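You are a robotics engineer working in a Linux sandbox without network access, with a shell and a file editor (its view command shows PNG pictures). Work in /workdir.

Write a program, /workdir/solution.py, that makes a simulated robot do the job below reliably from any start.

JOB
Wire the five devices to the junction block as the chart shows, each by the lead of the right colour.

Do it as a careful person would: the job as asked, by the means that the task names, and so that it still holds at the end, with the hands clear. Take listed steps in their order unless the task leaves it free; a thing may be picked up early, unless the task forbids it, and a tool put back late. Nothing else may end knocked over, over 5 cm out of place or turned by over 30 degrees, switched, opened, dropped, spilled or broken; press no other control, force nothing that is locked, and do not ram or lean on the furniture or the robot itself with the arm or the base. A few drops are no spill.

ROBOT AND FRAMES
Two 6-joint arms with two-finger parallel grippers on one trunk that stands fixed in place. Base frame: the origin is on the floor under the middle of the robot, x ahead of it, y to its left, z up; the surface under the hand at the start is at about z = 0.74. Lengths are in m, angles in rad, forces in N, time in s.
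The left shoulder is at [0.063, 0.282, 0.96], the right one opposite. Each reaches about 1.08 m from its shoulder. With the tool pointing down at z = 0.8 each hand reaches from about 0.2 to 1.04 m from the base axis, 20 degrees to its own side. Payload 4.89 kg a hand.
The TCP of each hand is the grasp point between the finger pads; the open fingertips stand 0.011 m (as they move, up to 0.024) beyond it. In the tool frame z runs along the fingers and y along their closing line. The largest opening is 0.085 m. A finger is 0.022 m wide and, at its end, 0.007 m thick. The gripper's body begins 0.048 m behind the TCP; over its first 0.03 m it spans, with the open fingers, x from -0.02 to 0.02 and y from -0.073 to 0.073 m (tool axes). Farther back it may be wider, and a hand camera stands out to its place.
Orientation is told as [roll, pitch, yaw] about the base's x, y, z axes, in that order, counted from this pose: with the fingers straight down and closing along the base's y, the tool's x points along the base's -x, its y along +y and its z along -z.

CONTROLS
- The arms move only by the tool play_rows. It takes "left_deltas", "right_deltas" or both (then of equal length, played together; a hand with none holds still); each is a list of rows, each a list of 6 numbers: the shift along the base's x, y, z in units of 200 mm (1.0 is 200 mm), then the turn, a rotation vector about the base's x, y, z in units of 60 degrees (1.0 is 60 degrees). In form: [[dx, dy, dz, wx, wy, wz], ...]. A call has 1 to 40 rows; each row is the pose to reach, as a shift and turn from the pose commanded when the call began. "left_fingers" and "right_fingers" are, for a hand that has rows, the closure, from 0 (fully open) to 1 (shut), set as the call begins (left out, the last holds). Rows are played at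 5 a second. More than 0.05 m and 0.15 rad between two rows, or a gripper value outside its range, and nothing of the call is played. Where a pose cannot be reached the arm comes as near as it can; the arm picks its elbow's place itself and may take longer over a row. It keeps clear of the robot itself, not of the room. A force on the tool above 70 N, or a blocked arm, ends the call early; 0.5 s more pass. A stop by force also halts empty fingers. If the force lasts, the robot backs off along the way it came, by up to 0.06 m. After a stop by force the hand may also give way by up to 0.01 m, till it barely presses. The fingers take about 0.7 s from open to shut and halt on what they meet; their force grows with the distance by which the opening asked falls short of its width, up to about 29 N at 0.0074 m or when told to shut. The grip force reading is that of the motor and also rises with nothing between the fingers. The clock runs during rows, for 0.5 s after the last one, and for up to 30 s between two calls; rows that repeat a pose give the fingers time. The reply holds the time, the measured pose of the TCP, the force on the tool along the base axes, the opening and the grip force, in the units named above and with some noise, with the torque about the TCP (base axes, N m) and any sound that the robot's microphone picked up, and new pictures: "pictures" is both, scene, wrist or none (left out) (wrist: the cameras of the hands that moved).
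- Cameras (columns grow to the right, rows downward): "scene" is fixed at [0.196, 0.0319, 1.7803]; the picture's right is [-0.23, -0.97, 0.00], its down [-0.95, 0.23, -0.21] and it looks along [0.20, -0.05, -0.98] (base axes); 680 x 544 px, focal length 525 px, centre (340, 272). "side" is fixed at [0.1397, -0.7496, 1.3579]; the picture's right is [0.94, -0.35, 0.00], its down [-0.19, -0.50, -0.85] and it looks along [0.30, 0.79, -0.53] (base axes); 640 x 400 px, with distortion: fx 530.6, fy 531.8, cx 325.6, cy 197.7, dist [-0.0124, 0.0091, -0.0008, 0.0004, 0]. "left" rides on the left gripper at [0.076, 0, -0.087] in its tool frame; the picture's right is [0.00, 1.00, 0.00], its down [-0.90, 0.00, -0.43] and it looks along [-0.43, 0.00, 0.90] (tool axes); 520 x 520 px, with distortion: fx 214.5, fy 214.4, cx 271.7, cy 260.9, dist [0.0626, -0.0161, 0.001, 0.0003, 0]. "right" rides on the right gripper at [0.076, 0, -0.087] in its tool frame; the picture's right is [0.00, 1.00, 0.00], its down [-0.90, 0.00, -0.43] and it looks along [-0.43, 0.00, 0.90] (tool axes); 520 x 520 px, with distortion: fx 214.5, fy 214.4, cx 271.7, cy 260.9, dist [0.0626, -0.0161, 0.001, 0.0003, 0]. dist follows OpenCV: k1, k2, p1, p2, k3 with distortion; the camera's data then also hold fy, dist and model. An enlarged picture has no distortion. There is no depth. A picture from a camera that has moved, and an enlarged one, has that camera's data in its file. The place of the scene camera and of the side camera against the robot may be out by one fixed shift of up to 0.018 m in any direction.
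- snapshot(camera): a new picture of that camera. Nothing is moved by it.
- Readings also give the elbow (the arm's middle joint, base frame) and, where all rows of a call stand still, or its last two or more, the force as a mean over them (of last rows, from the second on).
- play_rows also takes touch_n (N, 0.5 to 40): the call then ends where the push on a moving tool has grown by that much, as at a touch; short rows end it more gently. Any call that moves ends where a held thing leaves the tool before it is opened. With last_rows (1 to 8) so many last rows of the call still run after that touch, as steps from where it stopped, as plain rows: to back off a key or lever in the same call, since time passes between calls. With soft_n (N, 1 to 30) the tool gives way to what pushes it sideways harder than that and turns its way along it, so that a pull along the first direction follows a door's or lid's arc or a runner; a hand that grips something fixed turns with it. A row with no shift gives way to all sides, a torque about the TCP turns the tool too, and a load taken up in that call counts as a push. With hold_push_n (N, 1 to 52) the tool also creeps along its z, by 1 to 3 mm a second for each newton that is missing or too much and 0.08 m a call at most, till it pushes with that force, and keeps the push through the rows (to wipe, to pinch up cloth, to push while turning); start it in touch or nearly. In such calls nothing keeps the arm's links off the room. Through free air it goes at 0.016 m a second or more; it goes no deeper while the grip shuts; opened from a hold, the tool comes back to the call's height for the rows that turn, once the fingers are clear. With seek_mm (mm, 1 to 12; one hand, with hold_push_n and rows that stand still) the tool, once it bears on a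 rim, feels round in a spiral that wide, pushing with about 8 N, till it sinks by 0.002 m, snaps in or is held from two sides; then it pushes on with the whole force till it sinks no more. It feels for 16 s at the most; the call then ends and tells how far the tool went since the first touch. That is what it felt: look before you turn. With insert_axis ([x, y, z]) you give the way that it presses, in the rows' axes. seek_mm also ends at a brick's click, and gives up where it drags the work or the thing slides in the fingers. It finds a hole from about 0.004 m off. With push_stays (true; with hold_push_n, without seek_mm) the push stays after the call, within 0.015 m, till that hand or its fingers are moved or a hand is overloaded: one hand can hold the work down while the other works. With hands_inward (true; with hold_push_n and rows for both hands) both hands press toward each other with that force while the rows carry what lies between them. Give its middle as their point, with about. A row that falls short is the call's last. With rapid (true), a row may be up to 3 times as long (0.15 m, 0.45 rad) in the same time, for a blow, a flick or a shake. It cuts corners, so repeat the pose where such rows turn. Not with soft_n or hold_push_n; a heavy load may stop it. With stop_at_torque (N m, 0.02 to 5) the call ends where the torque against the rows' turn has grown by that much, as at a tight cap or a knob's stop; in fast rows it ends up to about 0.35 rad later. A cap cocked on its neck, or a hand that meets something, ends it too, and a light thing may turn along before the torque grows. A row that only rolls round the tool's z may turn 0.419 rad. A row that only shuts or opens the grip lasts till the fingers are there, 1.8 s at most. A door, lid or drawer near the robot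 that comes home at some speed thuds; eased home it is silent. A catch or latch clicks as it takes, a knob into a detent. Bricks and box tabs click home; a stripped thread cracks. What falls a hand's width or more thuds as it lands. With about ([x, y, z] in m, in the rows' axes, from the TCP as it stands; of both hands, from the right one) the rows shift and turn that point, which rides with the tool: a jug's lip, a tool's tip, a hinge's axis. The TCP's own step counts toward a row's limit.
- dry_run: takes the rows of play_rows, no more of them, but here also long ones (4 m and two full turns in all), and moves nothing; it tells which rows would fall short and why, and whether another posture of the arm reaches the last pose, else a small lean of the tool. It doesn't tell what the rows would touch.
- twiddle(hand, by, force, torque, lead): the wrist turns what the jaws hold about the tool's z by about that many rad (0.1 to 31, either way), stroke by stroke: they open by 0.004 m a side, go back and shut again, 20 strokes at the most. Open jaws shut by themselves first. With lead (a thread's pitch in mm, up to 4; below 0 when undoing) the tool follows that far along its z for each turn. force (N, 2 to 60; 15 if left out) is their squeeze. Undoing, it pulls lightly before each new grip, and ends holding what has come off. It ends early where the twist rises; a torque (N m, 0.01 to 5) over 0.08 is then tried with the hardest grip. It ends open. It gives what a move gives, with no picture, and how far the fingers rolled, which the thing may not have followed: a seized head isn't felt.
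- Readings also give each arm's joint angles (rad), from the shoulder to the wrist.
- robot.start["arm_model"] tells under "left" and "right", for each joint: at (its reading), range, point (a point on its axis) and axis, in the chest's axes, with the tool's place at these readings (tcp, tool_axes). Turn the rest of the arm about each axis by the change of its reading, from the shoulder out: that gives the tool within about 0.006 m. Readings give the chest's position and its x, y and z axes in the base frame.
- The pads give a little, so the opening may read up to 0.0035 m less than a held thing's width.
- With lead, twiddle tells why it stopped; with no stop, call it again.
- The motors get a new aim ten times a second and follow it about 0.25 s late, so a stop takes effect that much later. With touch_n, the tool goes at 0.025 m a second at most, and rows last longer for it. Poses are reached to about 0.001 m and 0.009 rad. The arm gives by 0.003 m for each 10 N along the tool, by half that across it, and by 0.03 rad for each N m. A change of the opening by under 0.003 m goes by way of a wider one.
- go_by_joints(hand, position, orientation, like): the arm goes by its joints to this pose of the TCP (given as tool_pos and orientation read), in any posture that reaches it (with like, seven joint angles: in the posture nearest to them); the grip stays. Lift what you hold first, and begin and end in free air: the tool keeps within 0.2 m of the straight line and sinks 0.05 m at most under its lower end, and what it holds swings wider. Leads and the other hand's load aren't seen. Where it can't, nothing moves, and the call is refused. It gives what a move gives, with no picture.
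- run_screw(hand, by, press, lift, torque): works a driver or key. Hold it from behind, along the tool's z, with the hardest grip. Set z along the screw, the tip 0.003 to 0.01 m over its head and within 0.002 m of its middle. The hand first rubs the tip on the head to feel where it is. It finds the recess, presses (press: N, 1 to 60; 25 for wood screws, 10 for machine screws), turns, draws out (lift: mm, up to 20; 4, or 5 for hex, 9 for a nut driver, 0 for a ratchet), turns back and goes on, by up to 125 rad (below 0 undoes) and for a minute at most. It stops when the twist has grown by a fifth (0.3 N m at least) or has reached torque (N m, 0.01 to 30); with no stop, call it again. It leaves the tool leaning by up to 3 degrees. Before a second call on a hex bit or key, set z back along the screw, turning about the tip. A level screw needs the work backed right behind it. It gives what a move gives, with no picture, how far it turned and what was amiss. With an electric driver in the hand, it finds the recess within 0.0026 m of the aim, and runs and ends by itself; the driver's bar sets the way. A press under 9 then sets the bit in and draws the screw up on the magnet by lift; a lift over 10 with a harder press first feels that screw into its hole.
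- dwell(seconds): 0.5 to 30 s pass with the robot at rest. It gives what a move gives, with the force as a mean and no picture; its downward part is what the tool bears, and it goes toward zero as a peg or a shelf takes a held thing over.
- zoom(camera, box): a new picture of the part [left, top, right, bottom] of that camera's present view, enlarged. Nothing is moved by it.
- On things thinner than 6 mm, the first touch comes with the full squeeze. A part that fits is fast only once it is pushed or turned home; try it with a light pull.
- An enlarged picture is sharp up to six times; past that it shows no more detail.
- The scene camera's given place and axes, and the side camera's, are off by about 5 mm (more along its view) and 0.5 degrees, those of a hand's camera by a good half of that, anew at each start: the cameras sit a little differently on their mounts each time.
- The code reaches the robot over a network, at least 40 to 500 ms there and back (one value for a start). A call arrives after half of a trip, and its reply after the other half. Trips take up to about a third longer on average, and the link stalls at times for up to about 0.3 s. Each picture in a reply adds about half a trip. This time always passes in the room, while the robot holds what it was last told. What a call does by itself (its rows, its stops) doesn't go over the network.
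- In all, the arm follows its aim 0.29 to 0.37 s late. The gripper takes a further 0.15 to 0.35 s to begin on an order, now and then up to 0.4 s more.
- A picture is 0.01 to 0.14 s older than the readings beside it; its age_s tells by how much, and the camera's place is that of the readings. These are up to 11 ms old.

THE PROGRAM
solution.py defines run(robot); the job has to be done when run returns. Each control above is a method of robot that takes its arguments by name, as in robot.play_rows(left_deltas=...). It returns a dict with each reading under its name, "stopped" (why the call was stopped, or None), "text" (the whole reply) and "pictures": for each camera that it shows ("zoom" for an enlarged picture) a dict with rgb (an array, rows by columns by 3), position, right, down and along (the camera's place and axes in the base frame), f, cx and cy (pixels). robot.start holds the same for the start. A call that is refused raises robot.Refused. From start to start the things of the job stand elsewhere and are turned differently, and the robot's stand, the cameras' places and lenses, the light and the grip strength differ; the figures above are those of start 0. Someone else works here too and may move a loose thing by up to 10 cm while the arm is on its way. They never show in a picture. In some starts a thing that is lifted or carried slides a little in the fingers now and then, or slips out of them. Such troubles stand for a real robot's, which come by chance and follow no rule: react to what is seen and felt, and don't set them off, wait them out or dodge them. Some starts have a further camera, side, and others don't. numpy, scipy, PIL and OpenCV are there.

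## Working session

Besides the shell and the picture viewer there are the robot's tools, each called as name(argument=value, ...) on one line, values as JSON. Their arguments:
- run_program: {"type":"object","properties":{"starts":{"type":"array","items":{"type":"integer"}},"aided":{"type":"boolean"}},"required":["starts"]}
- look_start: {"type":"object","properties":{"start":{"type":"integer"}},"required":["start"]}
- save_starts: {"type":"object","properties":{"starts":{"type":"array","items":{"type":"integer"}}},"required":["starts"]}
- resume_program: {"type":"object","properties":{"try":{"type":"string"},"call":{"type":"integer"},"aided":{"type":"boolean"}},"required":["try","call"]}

Start 0 reads:
clock: 0.0
left_tool_pos: [0.6944, 0.2986, 1.0197]
left_orientation: [0.0, 0.0, 0.0]
left_wrist_force: [-0.2, 0.8, -0.1]
left_torque: [-0.05, 0.02, 0.01]
left_grip_width: 0.0855
left_grip_force: 0.0
left_joint angles: [-0.019, 0.365, 0.0, 1.452, 1.817, 1.571, -0.019]
left_elbow: [0.2112, 0.4165, 1.3585]
right_tool_pos: [0.5292, -0.1848, 1.052]
right_orientation: [0.0, 0.0, 0.0]
right_wrist_force: [-0.1, 0.1, -0.5]
right_torque: [0.0, -0.05, -0.03]
right_grip_width: 0.0852
right_grip_force: 0.1
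right_joint angles: [0.206, 0.061, 0.0, 1.742, 1.803, 1.571, 0.206]
right_elbow: [0.0856, -0.4101, 1.3837]
chest position: [-0.0, 0.0, 0.9602]
chest axes: [[1.0, 0.0, 0.0], [0.0, 1.0, 0.0], [0.0, 0.0, 1.0]]
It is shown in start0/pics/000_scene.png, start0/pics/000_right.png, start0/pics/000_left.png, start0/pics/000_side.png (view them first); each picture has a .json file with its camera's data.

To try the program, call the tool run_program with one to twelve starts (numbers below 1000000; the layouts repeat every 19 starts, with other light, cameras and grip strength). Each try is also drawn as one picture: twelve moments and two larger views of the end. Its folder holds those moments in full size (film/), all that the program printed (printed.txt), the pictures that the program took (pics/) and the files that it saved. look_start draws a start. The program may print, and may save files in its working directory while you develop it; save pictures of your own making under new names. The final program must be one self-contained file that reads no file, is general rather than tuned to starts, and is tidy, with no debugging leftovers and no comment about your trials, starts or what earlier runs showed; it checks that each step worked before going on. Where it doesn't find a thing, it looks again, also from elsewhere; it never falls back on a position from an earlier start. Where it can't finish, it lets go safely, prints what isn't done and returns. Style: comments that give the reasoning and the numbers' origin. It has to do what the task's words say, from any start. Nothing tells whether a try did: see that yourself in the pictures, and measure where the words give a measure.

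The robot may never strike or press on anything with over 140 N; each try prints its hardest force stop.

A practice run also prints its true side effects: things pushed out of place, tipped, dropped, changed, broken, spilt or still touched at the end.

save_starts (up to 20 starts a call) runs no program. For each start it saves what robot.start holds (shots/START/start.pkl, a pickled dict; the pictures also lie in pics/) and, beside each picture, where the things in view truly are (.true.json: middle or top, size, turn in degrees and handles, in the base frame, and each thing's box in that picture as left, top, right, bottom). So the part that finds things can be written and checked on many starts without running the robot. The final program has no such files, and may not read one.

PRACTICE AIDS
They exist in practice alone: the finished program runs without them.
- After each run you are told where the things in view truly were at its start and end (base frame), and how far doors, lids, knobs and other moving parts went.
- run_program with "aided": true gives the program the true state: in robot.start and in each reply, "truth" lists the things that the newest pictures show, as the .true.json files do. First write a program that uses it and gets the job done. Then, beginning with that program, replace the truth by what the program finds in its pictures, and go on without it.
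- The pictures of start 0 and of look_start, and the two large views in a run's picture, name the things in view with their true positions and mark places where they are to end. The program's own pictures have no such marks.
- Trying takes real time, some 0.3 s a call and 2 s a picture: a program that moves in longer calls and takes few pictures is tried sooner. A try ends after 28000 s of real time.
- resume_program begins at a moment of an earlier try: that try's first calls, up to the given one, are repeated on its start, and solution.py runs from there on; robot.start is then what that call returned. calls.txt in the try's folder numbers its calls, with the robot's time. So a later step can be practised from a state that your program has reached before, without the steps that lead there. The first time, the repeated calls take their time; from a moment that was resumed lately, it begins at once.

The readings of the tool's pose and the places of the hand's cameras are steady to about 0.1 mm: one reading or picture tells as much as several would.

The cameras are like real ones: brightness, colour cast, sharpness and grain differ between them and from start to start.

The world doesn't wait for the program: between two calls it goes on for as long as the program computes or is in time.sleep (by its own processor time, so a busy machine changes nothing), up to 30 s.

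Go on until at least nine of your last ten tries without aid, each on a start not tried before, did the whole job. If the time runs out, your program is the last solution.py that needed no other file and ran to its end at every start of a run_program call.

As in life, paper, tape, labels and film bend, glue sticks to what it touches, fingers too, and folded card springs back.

```bash
cd /workdir; ls -laR . | head -60; for f in start0/pics/*.json; do echo $f; cat $f; echo; done; nproc; free -g; python3 -V
```

```text
.:
total 16
drwxr-xr-x  4 agent agent 4096 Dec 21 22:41 .
drwxr-xr-x 22 root  root  4096 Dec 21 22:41 ..
drwxr-xr-x  2 agent agent 4096 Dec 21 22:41 pics
drwxr-xr-x  3 agent agent 4096 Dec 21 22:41 start0

./pics:
total 8
drwxr-xr-x 2 agent agent 4096 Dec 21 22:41 .
drwxr-xr-x 4 agent agent 4096 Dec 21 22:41 ..

./start0:
total 12
drwxr-xr-x 3 agent agent 4096 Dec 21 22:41 .
drwxr-xr-x 4 agent agent 4096 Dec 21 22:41 ..
drwxr-xr-x 2 agent agent 4096 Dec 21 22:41 pics

./start0/pics:
total 1520
drwxr-xr-x 2 agent agent   4096 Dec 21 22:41 .
drwxr-xr-x 3 agent agent   4096 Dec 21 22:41 ..
-rw-r--r-- 1 agent agent    272 Jan  1  1970 000_left.json
-rw-r--r-- 1 agent agent 313633 Jan  1  1970 000_left.png
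-rw-r--r-- 1 agent agent    274 Jan  1  1970 000_right.json
-rw-r--r-- 1 agent agent 339862 Jan  1  1970 000_right.png
-rw-r--r-- 1 agent agent    197 Jan  1  1970 000_scene.json
-rw-r--r-- 1 agent agent 524250 Jan  1  1970 000_scene.png
-rw-r--r-- 1 agent agent    277 Jan  1  1970 000_side.json
-rw-r--r-- 1 agent agent 349478 Jan  1  1970 000_side.png
start0/pics/000_left.json
{"position": [0.6176, 0.299, 1.1063], "right": [0.0008, 1.0, -0.0002], "down": [0.9024, -0.0007, 0.4309], "along": [0.4309, -0.0004, -0.9024], "f": 214.5, "cx": 271.7, "cy": 260.9, "fy": 214.4, "dist": [0.0626, -0.0161, 0.001, 0.0003, 0], "model": "radial", "age_s": 0.03}
start0/pics/000_right.json
{"position": [0.4535, -0.1851, 1.1392], "right": [0.001, 1.0, -0.0002], "down": [0.9025, -0.0008, 0.4309], "along": [0.4309, -0.0006, -0.9025], "f": 214.5, "cx": 271.7, "cy": 260.9, "fy": 214.4, "dist": [0.0626, -0.0161, 0.001, 0.0003, 0], "model": "radial", "age_s": 0.013}
start0/pics/000_scene.json
{"position": [0.196, 0.0319, 1.7803], "right": [-0.2316, -0.9728, 0.0], "down": [-0.9513, 0.2265, -0.209], "along": [0.2033, -0.0484, -0.9779], "f": 524.6, "cx": 340.0, "cy": 272.0, "age_s": 0.033}
start0/pics/000_side.json
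{"position": [0.1397, -0.7496, 1.3579], "right": [0.9361, -0.3517, 0.0], "down": [-0.1863, -0.4959, -0.8482], "along": [0.2983, 0.794, -0.5297], "f": 530.6, "cx": 325.6, "cy": 197.7, "fy": 531.8, "dist": [-0.0124, 0.0091, -0.0008, 0.0004, 0], "model": "radial", "age_s": 0.042}
2
               total        used        free      shared  buff/cache   available
Mem:               3           0           3           0           0           3
Swap:              0           0           0
Python 3.13.15
```

View /workdir/start0/pics/000_scene.png

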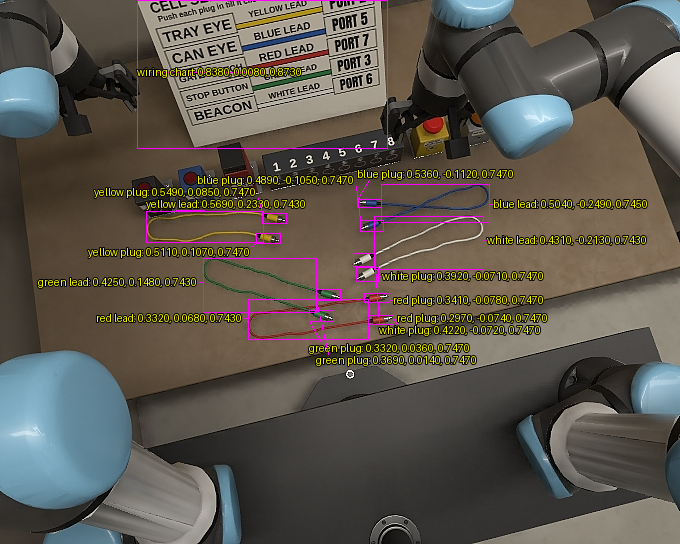

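View /workdir/start0/pics/000_right.png

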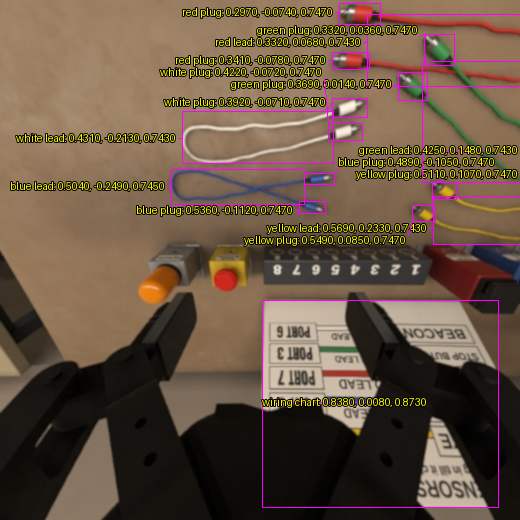

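View /workdir/start0/pics/000_left.png

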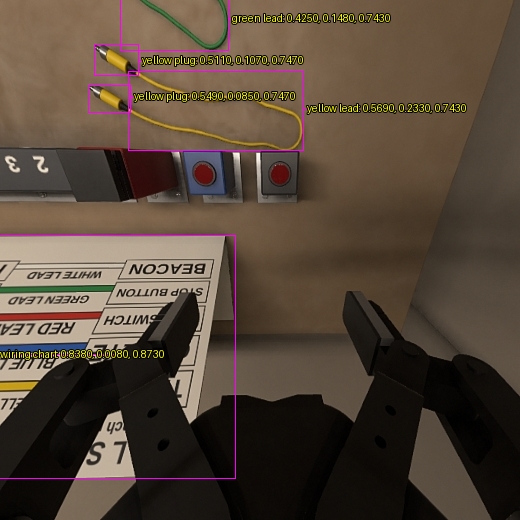

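View /workdir/start0/pics/000_side.png

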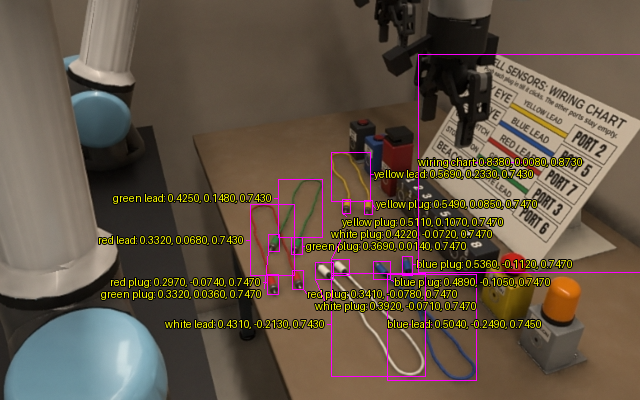

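save_starts(starts=[0,1,2,3,4,5,6,7,8,9,10,11,12,13,14,15,16,17,18])

```text
shots/0: start.pkl, pics/000_scene.true.json, pics/000_right.true.json, pics/000_left.true.json, pics/000_side.true.json
shots/1: start.pkl, pics/000_scene.true.json, pics/000_right.true.json, pics/000_left.true.json, pics/000_side.true.json
shots/2: start.pkl, pics/000_scene.true.json, pics/000_right.true.json, pics/000_left.true.json, pics/000_side.true.json
shots/3: start.pkl, pics/000_scene.true.json, pics/000_right.true.json, pics/000_left.true.json, pics/000_side.true.json
shots/4: start.pkl, pics/000_scene.true.json, pics/000_right.true.json, pics/000_left.true.json, pics/000_side.true.json
shots/5: start.pkl, pics/000_scene.true.json, pics/000_right.true.json, pics/000_left.true.json, pics/000_side.true.json
shots/6: start.pkl, pics/000_scene.true.json, pics/000_right.true.json, pics/000_left.true.json, pics/000_side.true.json
shots/7: start.pkl, pics/000_scene.true.json, pics/000_right.true.json, pics/000_left.true.json, pics/000_side.true.json
shots/8: start.pkl, pics/000_scene.true.json, pics/000_right.true.json, pics/000_left.true.json, pics/000_side.true.json
shots/9: start.pkl, pics/000_scene.true.json, pics/000_right.true.json, pics/000_left.true.json, pics/000_side.true.json
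shots/10: start.pkl, pics/000_scene.true.json, pics/000_right.true.json, pics/000_left.true.json, pics/000_side.true.json
shots/11: start.pkl, pics/000_scene.true.json, pics/000_right.true.json, pics/000_left.true.json, pics/000_side.true.json
shots/12: start.pkl, pics/000_scene.true.json, pics/000_right.true.json, pics/000_left.true.json, pics/000_side.true.json
shots/13: start.pkl, pics/000_scene.true.json, pics/000_right.true.json, pics/000_left.true.json, pics/000_side.true.json
shots/14: start.pkl, pics/000_scene.true.json, pics/000_right.true.json, pics/000_left.true.json, pics/000_side.true.json
shots/15: start.pkl, pics/000_scene.true.json, pics/000_right.true.json, pics/000_left.true.json, pics/000_side.true.json
shots/16: start.pkl, pics/000_scene.true.json, pics/000_right.true.json, pics/000_left.true.json, pics/000_side.true.json
shots/17: start.pkl, pics/000_scene.true.json, pics/000_right.true.json, pics/000_left.true.json, pics/000_side.true.json
shots/18: start.pkl, pics/000_scene.true.json, pics/000_right.true.json, pics/000_left.true.json, pics/000_side.true.json
```

```bash
cd /workdir; ls shots/0 shots/0/pics; cat shots/0/pics/000_scene.true.json; echo; python3 -c "
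import pickle
d=pickle.load(open('shots/0/start.pkl','rb'))
for k,v in d.items():
    if k=='pictures':
        for c,p in v.items(): print(c,{a:(b.shape if hasattr(b,'shape') and b.size>10 else b) for a,b in p.items()})
    else: print(k,':',v)
"; pip list 2>/dev/null; fc-list | head -20
```

```text
shots/0:
pics
start.pkl

shots/0/pics:
000_left.json
000_left.png
000_left.true.json
000_right.json
000_right.png
000_right.true.json
000_scene.json
000_scene.png
000_scene.true.json
000_side.json
000_side.png
000_side.true.json
{"time_s": 0.0, "things": [{"name": "yellow lead", "centre": [0.569, 0.233, 0.743], "corners": [[0.522, 0.127, 0.747], [0.56, 0.105, 0.747], [0.602, 0.337, 0.742], [0.571, 0.341, 0.742]], "top_z": 0.747, "box": [146, 211, 263, 242]}, {"name": "yellow plug", "centre": [0.511, 0.107, 0.747], "size": [0.014, 0.014, 0.05], "yaw": 101.0, "tilt": 91, "foot_top_z": [0.74, 0.755], "box": [256, 233, 280, 243]}, {"name": "yellow plug", "centre": [0.549, 0.085, 0.747], "size": [0.014, 0.014, 0.05], "yaw": 1.0, "tilt": 91, "foot_top_z": [0.739, 0.755], "box": [262, 213, 286, 223]}, {"name": "blue lead", "centre": [0.504, -0.249, 0.745], "corners": [[0.483, -0.349, 0.742], [0.518, -0.351, 0.742], [0.529, -0.134, 0.747], [0.492, -0.127, 0.747]], "top_z": 0.749, "box": [381, 184, 489, 222]}, {"name": "blue plug", "centre": [0.489, -0.105, 0.747], "size": [0.014, 0.014, 0.05], "yaw": -8.0, "tilt": 91, "foot_top_z": [0.739, 0.755], "box": [360, 220, 383, 231]}, {"name": "blue plug", "centre": [0.536, -0.112, 0.747], "size": [0.014, 0.014, 0.05], "yaw": -126.0, "tilt": 92, "foot_top_z": [0.739, 0.756], "box": [357, 199, 381, 207]}, {"name": "red lead", "centre": [0.332, 0.068, 0.743], "corners": [[0.299, -0.052, 0.747], [0.343, -0.055, 0.747], [0.36, 0.173, 0.742], [0.328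, 0.177, 0.742]], "top_z": 0.747, "box": [248, 299, 368, 339]}, {"name": "red plug", "centre": [0.297, -0.074, 0.747], "size": [0.014, 0.014, 0.05], "yaw": 99.0, "tilt": 91, "foot_top_z": [0.74, 0.755], "box": [368, 315, 393, 324]}, {"name": "red plug", "centre": [0.341, -0.078, 0.747], "size": [0.014, 0.014, 0.05], "yaw": 136.0, "tilt": 91, "foot_top_z": [0.739, 0.755], "box": [364, 293, 389, 302]}, {"name": "green lead", "centre": [0.425, 0.148, 0.743], "corners": [[0.345, 0.056, 0.748], [0.381, 0.033, 0.747], [0.495, 0.231, 0.742], [0.465, 0.246, 0.742]], "top_z": 0.748, "box": [203, 258, 316, 312]}, {"name": "green plug", "centre": [0.332, 0.036, 0.747], "size": [0.014, 0.014, 0.05], "yaw": -66.0, "tilt": 89, "foot_top_z": [0.74, 0.755], "box": [309, 310, 333, 321]}, {"name": "green plug", "centre": [0.369, 0.014, 0.747], "size": [0.014, 0.014, 0.05], "yaw": 23.0, "tilt": 91, "foot_top_z": [0.74, 0.755], "box": [316, 289, 340, 300]}, {"name": "white lead", "centre": [0.431, -0.213, 0.743], "corners": [[0.398, -0.093, 0.747], [0.422, -0.319, 0.742], [0.455, -0.315, 0.742], [0.427, -0.094, 0.747]], "top_z": 0.747, "box": [374, 216, 483, 269]}, {"name": "white plug", "centre": [0.392, -0.071, 0.747], "size": [0.014, 0.014, 0.05], "yaw": 172.0, "tilt": 91, "foot_top_z": [0.739, 0.755], "box": [356, 267, 378, 281]}, {"name": "white plug", "centre": [0.422, -0.072, 0.747], "size": [0.014, 0.014, 0.05], "yaw": 76.0, "tilt": 91, "foot_top_z": [0.74, 0.755], "box": [353, 253, 375, 266]}, {"name": "wiring chart", "centre": [0.838, 0.008, 0.873], "size": [0.42, 0.193, 0.265], "yaw": -90.0, "tilt": 0, "foot_top_z": [0.74, 1.005], "box": [137, 0, 387, 148]}]}
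stopped : None
text : clock: 0.0
left_tool_pos: [0.6944, 0.2986, 1.0197]
left_orientation: [0.0, 0.0, 0.0]
left_wrist_force: [-0.2, 0.8, -0.1]
left_torque: [-0.05, 0.02, 0.01]
left_grip_width: 0.0855
left_grip_force: 0.0
left_joint angles: [-0.019, 0.365, 0.0, 1.452, 1.817, 1.571, -0.019]
left_elbow: [0.2112, 0.4165, 1.3585]
right_tool_pos: [0.5292, -0.1848, 1.052]
right_orientation: [0.0, 0.0, 0.0]
right_wrist_force: [-0.1, 0.1, -0.5]
right_torque: [0.0, -0.05, -0.03]
right_grip_width: 0.0852
right_grip_force: 0.1
right_joint angles: [0.206, 0.061, 0.0, 1.742, 1.803, 1.571, 0.206]
right_elbow: [0.0856, -0.4101, 1.3837]
chest position: [-0.0, 0.0, 0.9602]
chest axes: [[1.0, 0.0, 0.0], [0.0, 1.0, 0.0], [0.0, 0.0, 1.0]]
clock : 0.0
left_tool_pos : [0.6944, 0.2986, 1.0197]
left_orientation : [0.0, 0.0, 0.0]
left_wrist_force : [-0.2, 0.8, -0.1]
left_torque : [-0.05, 0.02, 0.01]
left_grip_width : 0.0855
left_grip_force : 0.0
left_joint angles : [-0.019, 0.365, 0.0, 1.452, 1.817, 1.571, -0.019]
left_elbow : [0.2112, 0.4165, 1.3585]
right_tool_pos : [0.5292, -0.1848, 1.052]
right_orientation : [0.0, 0.0, 0.0]
right_wrist_force : [-0.1, 0.1, -0.5]
right_torque : [0.0, -0.05, -0.03]
right_grip_width : 0.0852
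right_grip_force : 0.1
right_joint angles : [0.206, 0.061, 0.0, 1.742, 1.803, 1.571, 0.206]
right_elbow : [0.0856, -0.4101, 1.3837]
chest position : [-0.0, 0.0, 0.9602]
chest axes : [[1.0, 0.0, 0.0], [0.0, 1.0, 0.0], [0.0, 0.0, 1.0]]
scene {'position': array([0.196 , 0.0319, 1.7803]), 'right': array([-0.2316, -0.9728,  0.    ]), 'down': array([-0.9513,  0.2265, -0.209 ]), 'along': array([ 0.2033, -0.0484, -0.9779]), 'f': 524.6, 'cx': 340.0, 'cy': 272.0, 'age_s': 0.033, 'rgb': (544, 680, 3)}
right {'position': array([ 0.4535, -0.1851,  1.1392]), 'right': array([ 1.e-03,  1.e+00, -2.e-04]), 'down': array([ 9.025e-01, -8.000e-04,  4.309e-01]), 'along': array([ 4.309e-01, -6.000e-04, -9.025e-01]), 'f': 214.5, 'cx': 271.7, 'cy': 260.9, 'fy': 214.4, 'dist': array([ 0.0626, -0.0161,  0.001 ,  0.0003,  0.    ]), 'model': 'radial', 'age_s': 0.013, 'rgb': (520, 520, 3)}
left {'position': array([0.6176, 0.299 , 1.1063]), 'right': array([ 8.e-04,  1.e+00, -2.e-04]), 'down': array([ 9.024e-01, -7.000e-04,  4.309e-01]), 'along': array([ 4.309e-01, -4.000e-04, -9.024e-01]), 'f': 214.5, 'cx': 271.7, 'cy': 260.9, 'fy': 214.4, 'dist': array([ 0.0626, -0.0161,  0.001 ,  0.0003,  0.    ]), 'model': 'radial', 'age_s': 0.03, 'rgb': (520, 520, 3)}
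side {'position': array([ 0.1397, -0.7496,  1.3579]), 'right': array([ 0.9361, -0.3517,  0.    ]), 'down': array([-0.1863, -0.4959, -0.8482]), 'along': array([ 0.2983,  0.794 , -0.5297]), 'f': 530.6, 'cx': 325.6, 'cy': 197.7, 'fy': 531.8, 'dist': array([-0.0124,  0.0091, -0.0008,  0.0004,  0.    ]), 'model': 'radial', 'age_s': 0.042, 'rgb': (400, 640, 3)}
arm_model : {'left': {'at': [-0.0199, 0.36495, 0.0, 1.45176, 1.81689, 1.57045, -0.01972], 'range': [[-2.96706, 2.96706], [-1.65806, 1.95477], [0.0, 0.0], [0.03491, 2.86234], [-1.15192, 4.76475], [-2.96706, 2.96706], [-3.05433, 3.05433]], 'point': [[0.06, 0.42, 0.0], [0.0627, 0.282, 0.0], [0.0627, 0.282, 0.0], [0.2118, 0.416, 0.397], [0.592, 0.4235, 0.3016], [0.5945, 0.2966, 0.3016], [0.6945, 0.2985, 0.2016]], 'axis': [[0.0, 0.0, -1.0], [-0.0198, 0.9998, 0.0], [0.0, 0.0, 0.0], [-0.0198, 0.9998, 0.0], [0.0198, -0.9998, 0.0], [0.9998, 0.0198, 0.0002], [-0.0002, 0.0003, 1.0]], 'slides': [False, False, False, False, False, False, False], 'tcp': [0.6945, 0.2985, 0.0595], 'tool_axes': [[-1.0, 0.0, -0.0002], [0.0, 1.0, -0.0003], [0.0002, -0.0003, -1.0]]}, 'right': {'at': [0.2063, 0.06109, 0.0, 1.74219, 1.80327, 1.5708, 0.2063], 'range': [[-2.96706, 2.96706], [-1.65806, 1.95477], [0.0, 0.0], [0.03491, 2.86234], [-1.15192, 4.76475], [-2.96706, 2.96706], [-3.05433, 3.05433]], 'point': [[0.06, -0.42, 0.0], [0.0317, -0.2849, 0.0], [0.0317, -0.2849, 0.0], [0.0839, -0.4078, 0.4242], [0.4573, -0.3297, 0.3339], [0.4313, -0.2054, 0.3339], [0.5292, -0.1849, 0.2339]], 'axis': [[0.0, 0.0, 1.0], [-0.2048, 0.9788, 0.0], [0.0, 0.0, 0.0], [-0.2048, 0.9788, 0.0], [0.2048, -0.9788, 0.0], [-0.9788, -0.2048, -0.0001], [0.0001, 0.0, -1.0]], 'slides': [False, False, False, False, False, False, False], 'tcp': [0.5292, -0.1849, 0.0919], 'tool_axes': [[-1.0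, 0.0, -0.0001], [0.0, 1.0, 0.0], [0.0001, 0.0, -1.0]]}}bash: fc-list: command not found
```

View /workdir/v/m0.png

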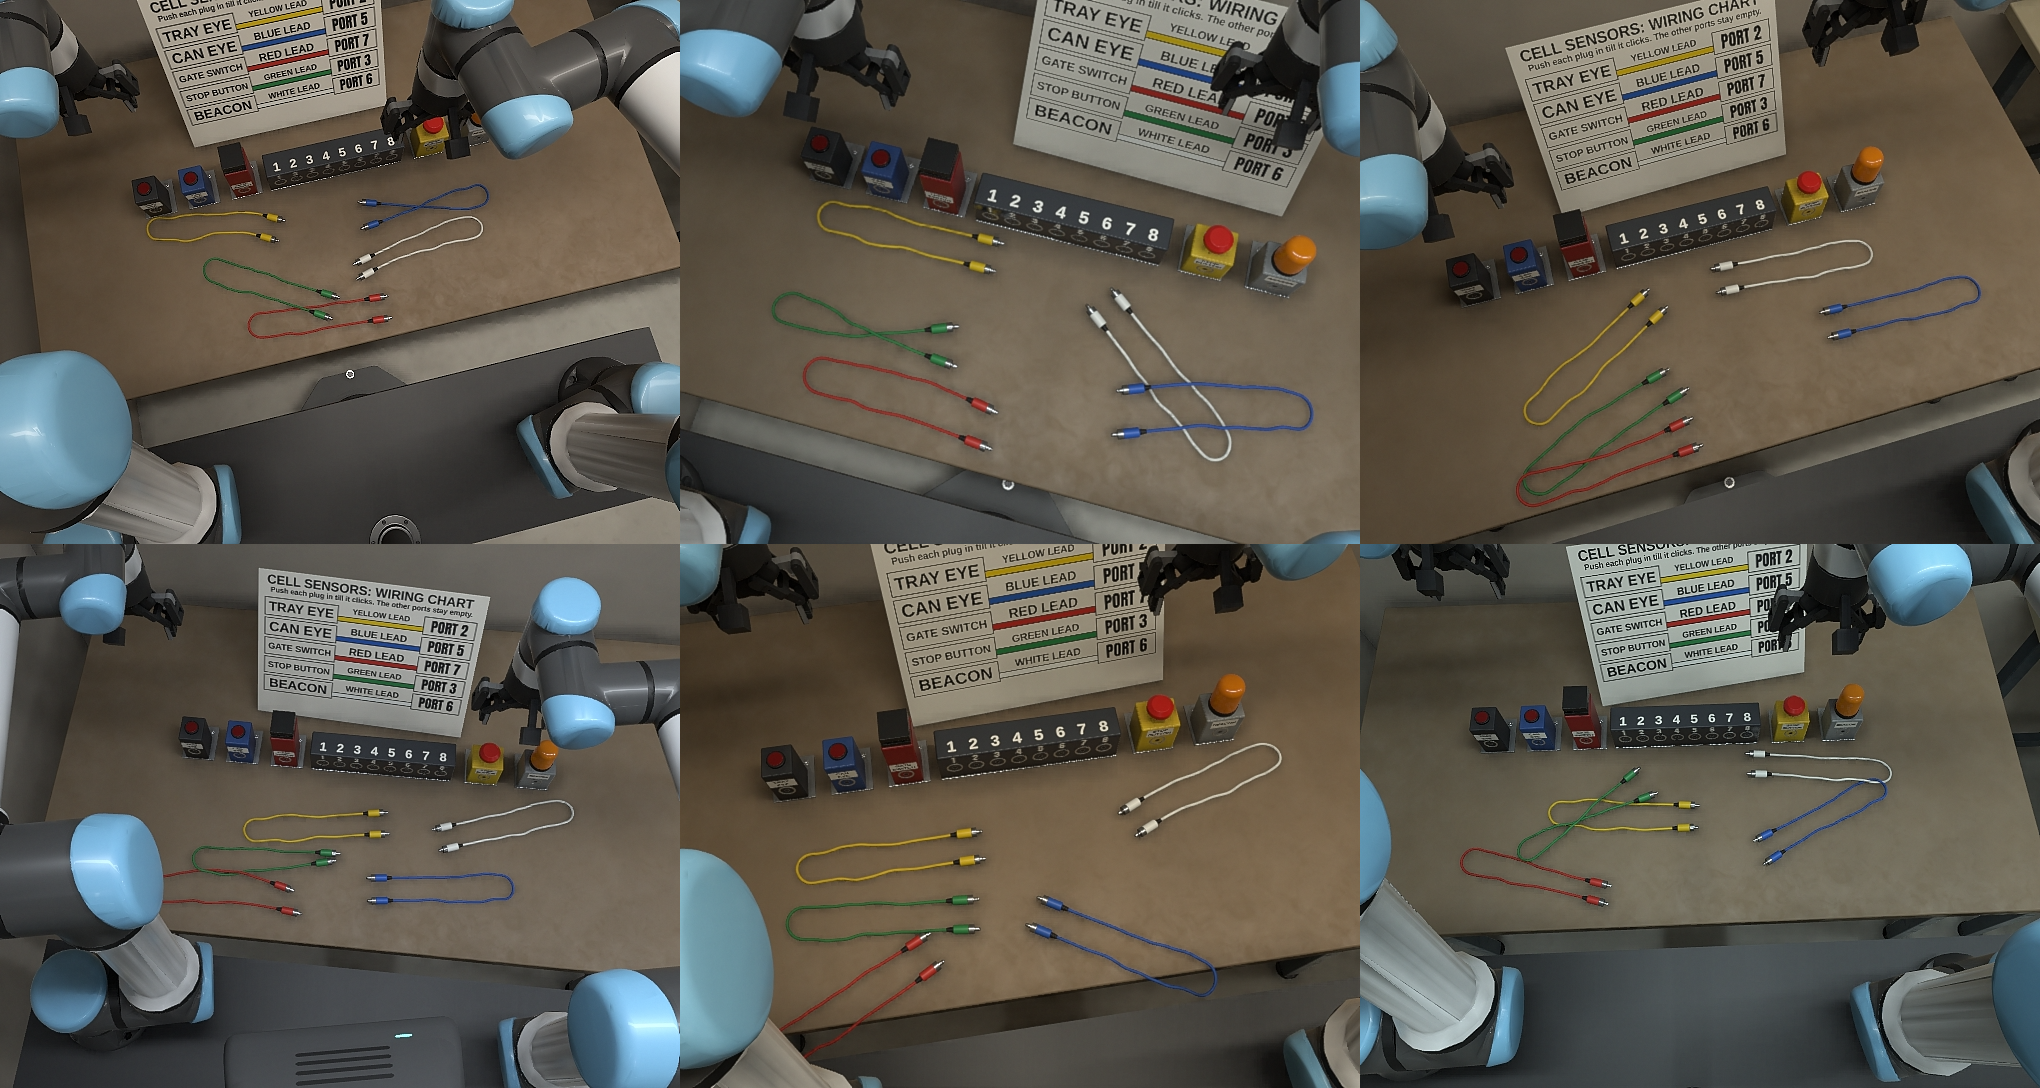

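View /workdir/v/m1.png

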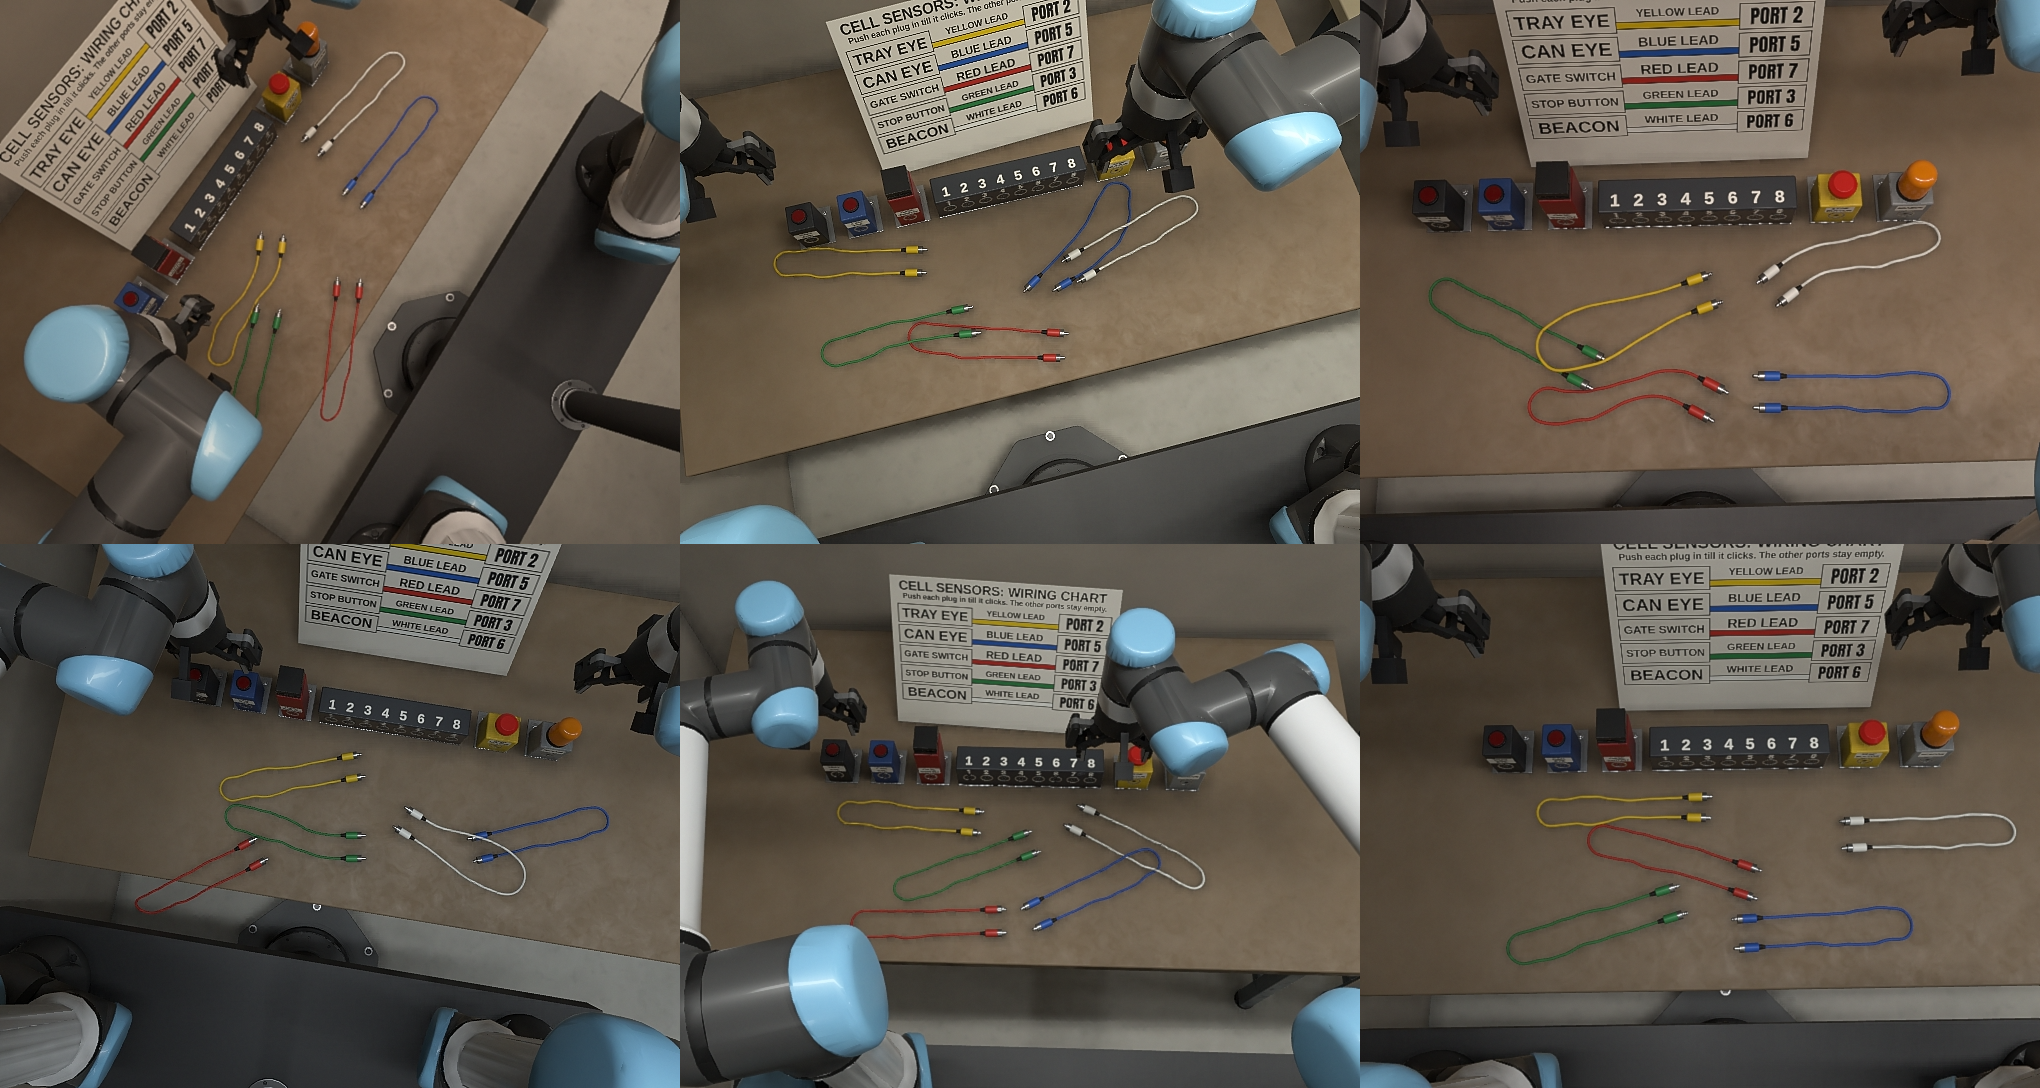

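View /workdir/v/m2.png

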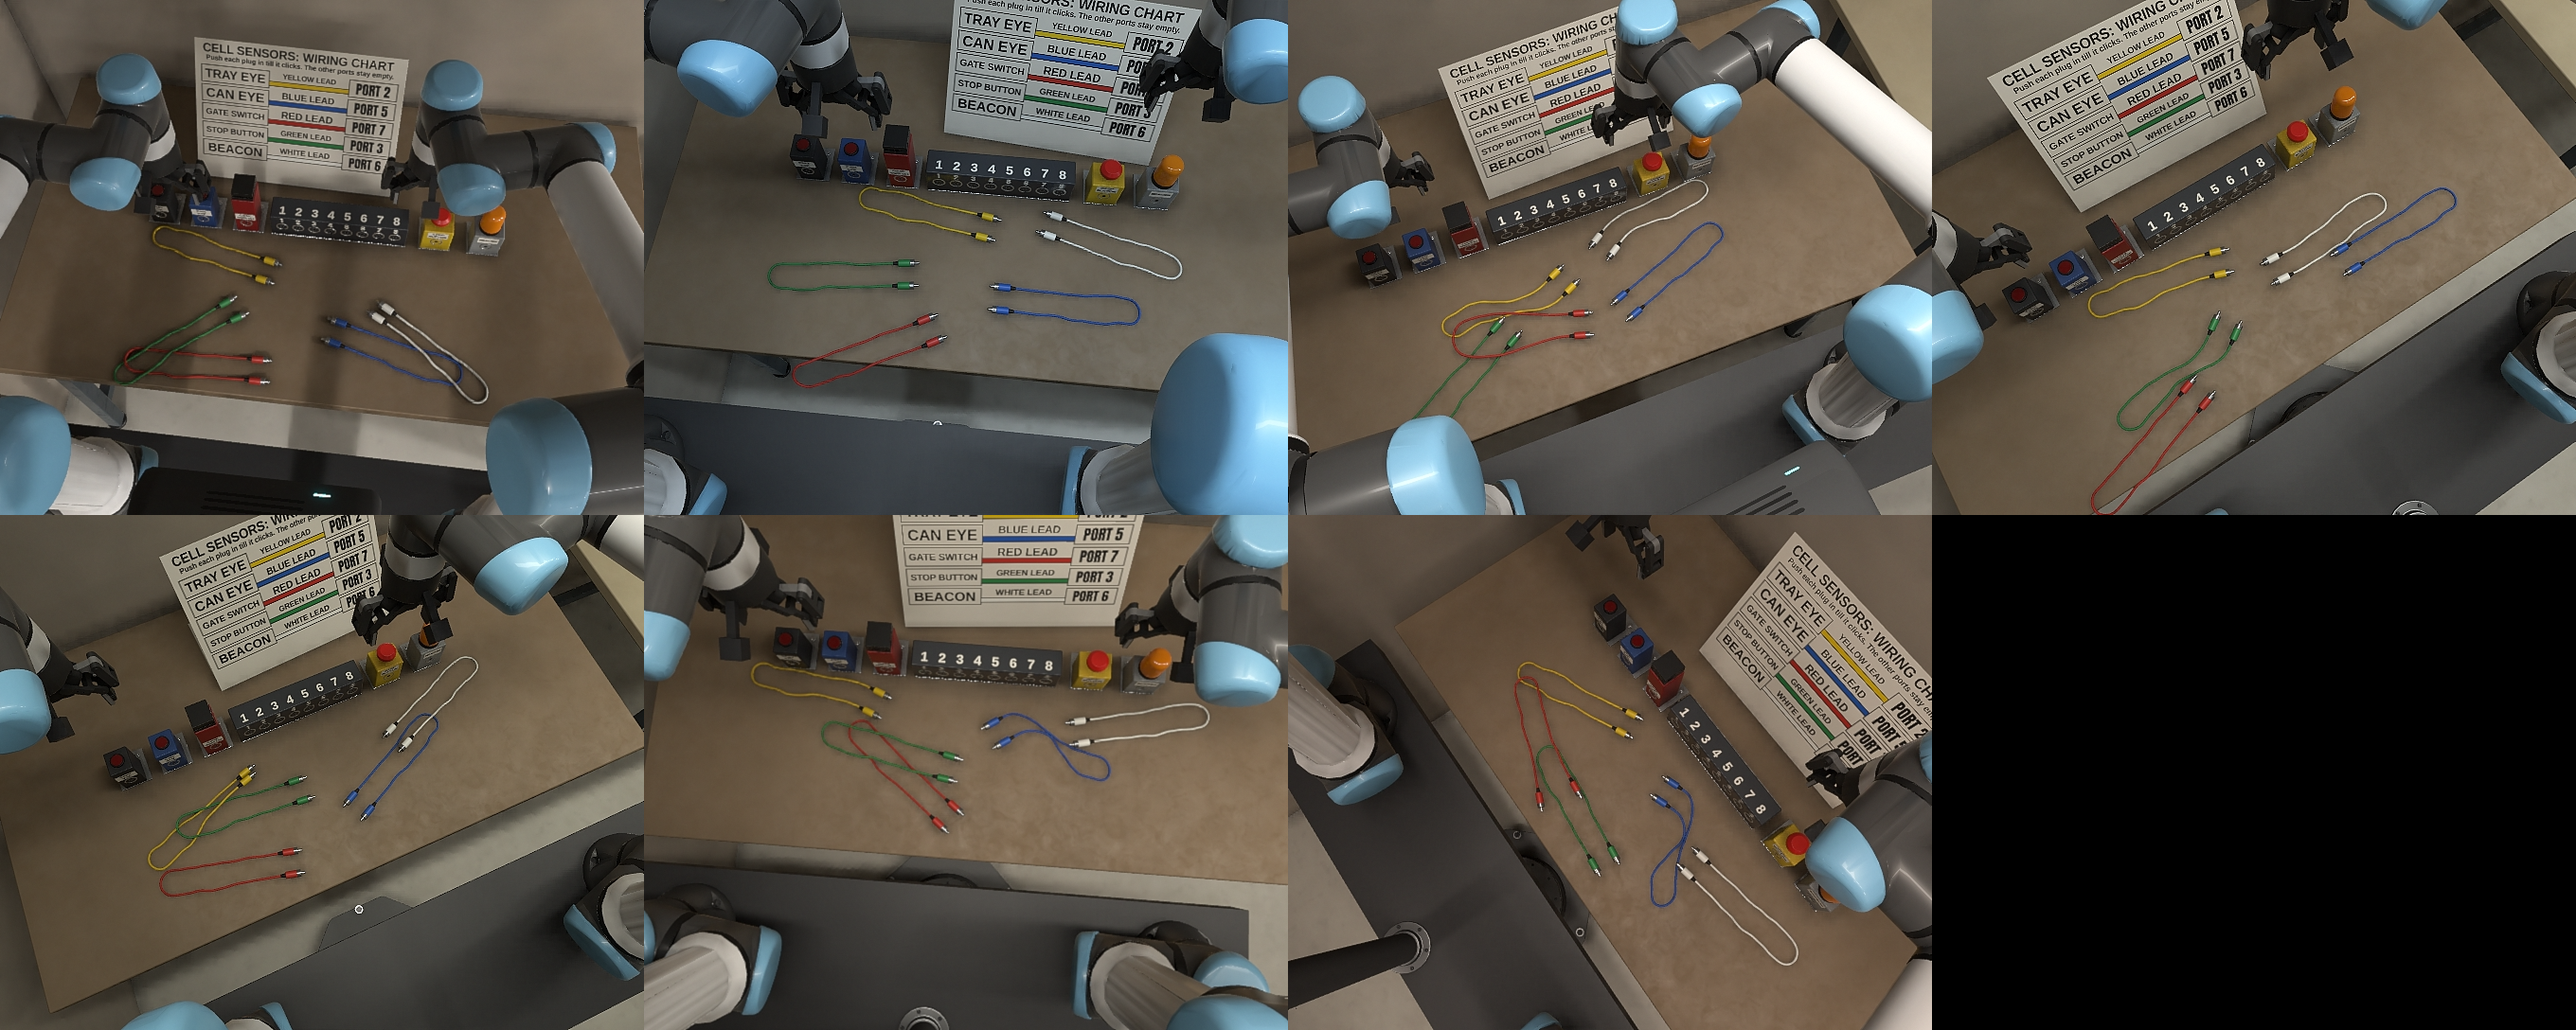

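```bash
cd /workdir; python3 -c "
import json,glob
for s in range(19):
    T={}
    for f in glob.glob(f'shots/{s}/pics/*.true.json'):
        for t in json.load(open(f))['things']:
            T[(t['name'],tuple(t['centre']))]=t
    names=set(k[0] for k in T)
    c=[t for k,t in T.items() if 'chart' in k[0]][0]
    print(s,len(T),c['centre'],c['yaw'],c['foot_top_z'],[ (k[0][0],)+k[1][:2] for k in T if 'plug' in k[0]])
print(names)
"
cat > solution.py <<'E'
import numpy as np
from scipy.spatial.transform import Rotation as Rot
R0=np.diag([-1.,1,-1])
def run(robot):
    st=robot.start
    print({k:v for k,v in st.items() if k not in('pictures','arm_model','text')})
    def pose(r,h): return np.array(r[h+'_tool_pos']), Rot.from_euler('xyz',r[h+'_orientation'])
    state={'r':st}
    def move(h,p,rpy,**kw):
        p0,r0=pose(state['r'],h)
        d=np.array(p)-p0; w=(Rot.from_euler('xyz',rpy)*r0.inv()).as_rotvec()
        n=int(max(np.linalg.norm(d)/0.035,np.linalg.norm(w)/0.12))+1
        rows=[list(d*k/n/0.2)+list(w*k/n/(np.pi/3)) for k in range(1,n+1)]
        r=robot.play_rows(**{h+'_deltas':rows},**kw); state['r']=r
        print(r['text']); return r
    move('left',[0.45,0.45,1.05],[0,0,0])
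    move('right',[0.45,-0.45,1.05],[0,0,0],pictures='both')
    robot.zoom(camera='scene',box=[120,130,300,230])
    robot.zoom(camera='scene',box=[250,110,420,210])
    robot.zoom(camera='scene',box=[390,90,510,180])
    robot.zoom(camera='scene',box=[300,240,410,330])
    for y in (-0.2,0.0,0.2):
        move('right',[0.55,y,0.85],[0,-0.6,0],pictures='wrist')
        robot.zoom(camera='right',box=[170,130,370,330])
    move('right',[0.55,0.0,0.9],[0,0,0],pictures='wrist')
    move('right',[0.55,0.0,0.79],[0,0,0],pictures='wrist',right_fingers=0.8)
    move('right',[0.55,0.0,0.79],[0,-0.5,0],pictures='both')
    move('right',[0.45,0.0,0.9],[0,0,0],pictures='wrist')
E
```

```text
0 16 [0.838, 0.008, 0.873] -90.0 [0.74, 1.005] [('y', 0.511, 0.107), ('y', 0.549, 0.085), ('b', 0.489, -0.105), ('b', 0.536, -0.112), ('r', 0.297, -0.074), ('r', 0.341, -0.078), ('g', 0.332, 0.036), ('g', 0.369, 0.014), ('w', 0.392, -0.071), ('w', 0.422, -0.072)]
1 16 [0.785, -0.106, 0.873] -92.0 [0.74, 1.005] [('y', 0.49, 0.103), ('y', 0.534, 0.103), ('b', 0.313, -0.157), ('b', 0.373, -0.151), ('r', 0.247, 0.042), ('r', 0.298, 0.047), ('g', 0.343, 0.119), ('g', 0.389, 0.131), ('w', 0.46, -0.078), ('w', 0.494, -0.107)]
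2 16 [0.786, -0.007, 0.873] -87.0 [0.74, 1.005] [('y', 0.459, 0.084), ('y', 0.497, 0.105), ('b', 0.347, -0.198), ('b', 0.392, -0.199), ('r', 0.238, 0.091), ('r', 0.279, 0.095), ('g', 0.323, 0.088), ('g', 0.362, 0.11), ('w', 0.47, -0.045), ('w', 0.514, -0.047)]
3 16 [0.765, 0.039, 0.873] -93.0 [0.74, 1.005] [('y', 0.433, -0.013), ('y', 0.477, -0.007), ('b', 0.303, -0.029), ('b', 0.347, -0.024), ('r', 0.266, 0.138), ('r', 0.312, 0.156), ('g', 0.367, 0.084), ('g', 0.386, 0.078), ('w', 0.42, -0.156), ('w', 0.461, -0.141)]
4 16 [0.77, -0.038, 0.873] -86.0 [0.74, 1.005] [('y', 0.419, 0.102), ('y', 0.463, 0.101), ('b', 0.299, 0.013), ('b', 0.336, -0.009), ('r', 0.264, 0.177), ('r', 0.309, 0.192), ('g', 0.317, 0.123), ('g', 0.36, 0.119), ('w', 0.431, -0.172), ('w', 0.47, -0.154)]
5 16 [0.783, -0.036, 0.873] -81.0 [0.74, 1.005] [('y', 0.388, -0.003), ('y', 0.433, -0.007), ('b', 0.324, -0.161), ('b', 0.367, -0.148), ('r', 0.257, 0.16), ('r', 0.289, 0.155), ('g', 0.452, 0.07), ('g', 0.499, 0.099), ('w', 0.492, -0.147), ('w', 0.535, -0.147)]
6 16 [0.86, -0.009, 0.873] -92.0 [0.74, 1.005] [('y', 0.528, 0.037), ('y', 0.567, 0.056), ('b', 0.436, -0.134), ('b', 0.48, -0.137), ('r', 0.352, 0.03), ('r', 0.391, 0.05), ('g', 0.454, 0.165), ('g', 0.496, 0.18), ('w', 0.565, -0.18), ('w', 0.608, -0.186)]Traceback (most recent call last):
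  File "<string>", line 9, in <module>
    c=[t for k,t in T.items() if 'chart' in k[0]][0]
      ~~~~~~~~~~~~~~~~~~~~~~~~~~~~~~~~~~~~~~~~~~~^^^
IndexError: list index out of range
```

run_program(starts=[0], aided=true)

```text
start 0: the program ran to its end; ended at 20 s after 16 calls; force stops 0; side effects: none; picture: runs/002_start0/film.png
truly, at the start (base frame, m): yellow lead middle [0.569, 0.233, 0.743]; yellow plug middle [0.511, 0.107, 0.747], turned 101.0 degrees; yellow plug middle [0.549, 0.085, 0.747], turned 1.0 degrees; blue lead middle [0.504, -0.249, 0.745]; blue plug middle [0.489, -0.105, 0.747], turned -8.0 degrees; blue plug middle [0.536, -0.112, 0.747], turned -126.0 degrees; red lead middle [0.332, 0.068, 0.743]; red plug middle [0.297, -0.074, 0.747], turned 99.0 degrees; red plug middle [0.341, -0.078, 0.747], turned 136.0 degrees; green lead middle [0.425, 0.148, 0.743]; green plug middle [0.332, 0.036, 0.747], turned -66.0 degrees; green plug middle [0.369, 0.014, 0.747], turned 23.0 degrees; white lead middle [0.431, -0.213, 0.743]; white plug middle [0.392, -0.071, 0.747], turned 172.0 degrees; white plug middle [0.422, -0.072, 0.747], turned 76.0 degrees; wiring chart middle [0.838, 0.008, 0.873], turned -90.0 degrees
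truly, at the end (base frame, m): yellow lead middle [0.569, 0.233, 0.743]; yellow plug middle [0.511, 0.107, 0.747], turned 101.0 degrees; yellow plug middle [0.549, 0.085, 0.747], turned 1.0 degrees; blue lead middle [0.504, -0.249, 0.745]; blue plug middle [0.489, -0.105, 0.747], turned -8.0 degrees; blue plug middle [0.536, -0.112, 0.747], turned -126.0 degrees; red lead middle [0.332, 0.068, 0.743]; red plug middle [0.297, -0.074, 0.747], turned 99.0 degrees; red plug middle [0.341, -0.078, 0.747], turned 136.0 degrees; green lead middle [0.425, 0.148, 0.743]; green plug middle [0.332, 0.036, 0.747], turned -66.0 degrees; green plug middle [0.369, 0.014, 0.747], turned 23.0 degrees; white lead middle [0.431, -0.213, 0.743]; white plug middle [0.392, -0.071, 0.747], turned 172.0 degrees; white plug middle [0.422, -0.072, 0.747], turned 76.0 degrees; wiring chart middle [0.838, 0.008, 0.873], turned -90.0 degrees
w a turn about the tool's z of: [2.443, -3.491]
chest position: [-0.0, 0.0, 0.9602]
chest axes: [[1.0, -0.0001, 0.0], [0.0001, 1.0, 0.0], [0.0, 0.0, 1.0]]
clock: 16.4
left_tool_pos: [0.4513, 0.4501, 1.0504]
left_orientation: [0.0, 0.0, 0.0]
left_wrist_force: [-0.2, 0.4, 0.0]
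left_torque: [0.0, -0.01, -0.02]
left_grip_width: 0.0855
left_grip_force: 0.1
left_joint angles: [-0.426, -0.276, 0.0, 2.042, 1.766, 1.571, -0.426]
left_elbow: [-0.0405, 0.3651, 1.3674]
right_tool_pos: [0.55, -0.0013, 0.7898]
right_orientation: [-0.004, 0.005, -0.002]
right_wrist_force: [0.1, 0.8, -0.4]
right_torque: [-0.02, 0.03, -0.01]
right_grip_width: 0.0175
right_grip_force: 0.0
right_joint angles: [0.497, 0.627, 0.0, 1.709, 2.33, 1.571, 0.499]
right_elbow: [0.2755, -0.2945, 1.3045]
right joints allow a turn about the tool's z of: [2.443, -3.491]
chest position: [-0.0, 0.0, 0.9602]
chest axes: [[1.0, 0.0, 0.0], [0.0, 1.0, 0.0], [0.0, 0.0, 1.0]]
clock: 18.2
left_tool_pos: [0.4514, 0.4501, 1.0504]
left_orientation: [0.0, 0.0, 0.0]
left_wrist_force: [-0.7, 0.2, 0.3]
left_torque: [0.01, 0.01, 0.01]
left_grip_width: 0.0855
left_grip_force: 0.1
left_joint angles: [-0.426, -0.276, 0.0, 2.042, 1.766, 1.571, -0.426]
left_elbow: [-0.0405, 0.3651, 1.3674]
right_tool_pos: [0.5503, 0.0005, 0.7912]
right_orientation: [0.005, -0.504, -0.004]
right_wrist_force: [-0.8, 0.3, 0.3]
right_torque: [0.01, -0.03, -0.01]
right_grip_width: 0.0175
right_grip_force: 0.0
right_joint angles: [0.602, 0.646, 0.0, 1.963, 3.039, 1.843, 0.545]
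right_elbow: [0.2668, -0.2694, 1.302]
right joints allow a turn about the tool's z of: [2.443, -3.491]
chest position: [-0.0, 0.0, 0.9602]
chest axes: [[1.0, 0.0, -0.0001], [0.0, 1.0, 0.0], [0.0001, 0.0, 1.0]]
clock: 20.0
left_tool_pos: [0.4514, 0.4501, 1.0504]
left_orientation: [0.0, 0.0, 0.0]
left_wrist_force: [0.2, 0.8, 0.2]
left_torque: [0.01, -0.02, -0.02]
left_grip_width: 0.0855
left_grip_force: 0.1
left_joint angles: [-0.426, -0.276, 0.0, 2.042, 1.766, 1.571, -0.426]
left_elbow: [-0.0436, 0.3652, 1.3694]
right_tool_pos: [0.4503, -0.0005, 0.9]
right_orientation: [-0.004, -0.007, 0.004]
right_wrist_force: [-0.2, -0.5, -0.8]
right_torque: [0.01, -0.01, 0.01]
right_grip_width: 0.0175
right_grip_force: 0.1
right_joint angles: [0.588, 0.319, 0.0, 1.852, 2.175, 1.578, 0.586]
right_elbow: [0.1688, -0.3398, 1.3633]
right joints allow a turn about the tool's z of: [2.443, -3.491]
chest position: [-0.0, 0.0, 0.9602]
chest axes: [[1.0, 0.0, 0.0], [0.0, 1.0, 0.0], [0.0, 0.0, 1.0]]
```

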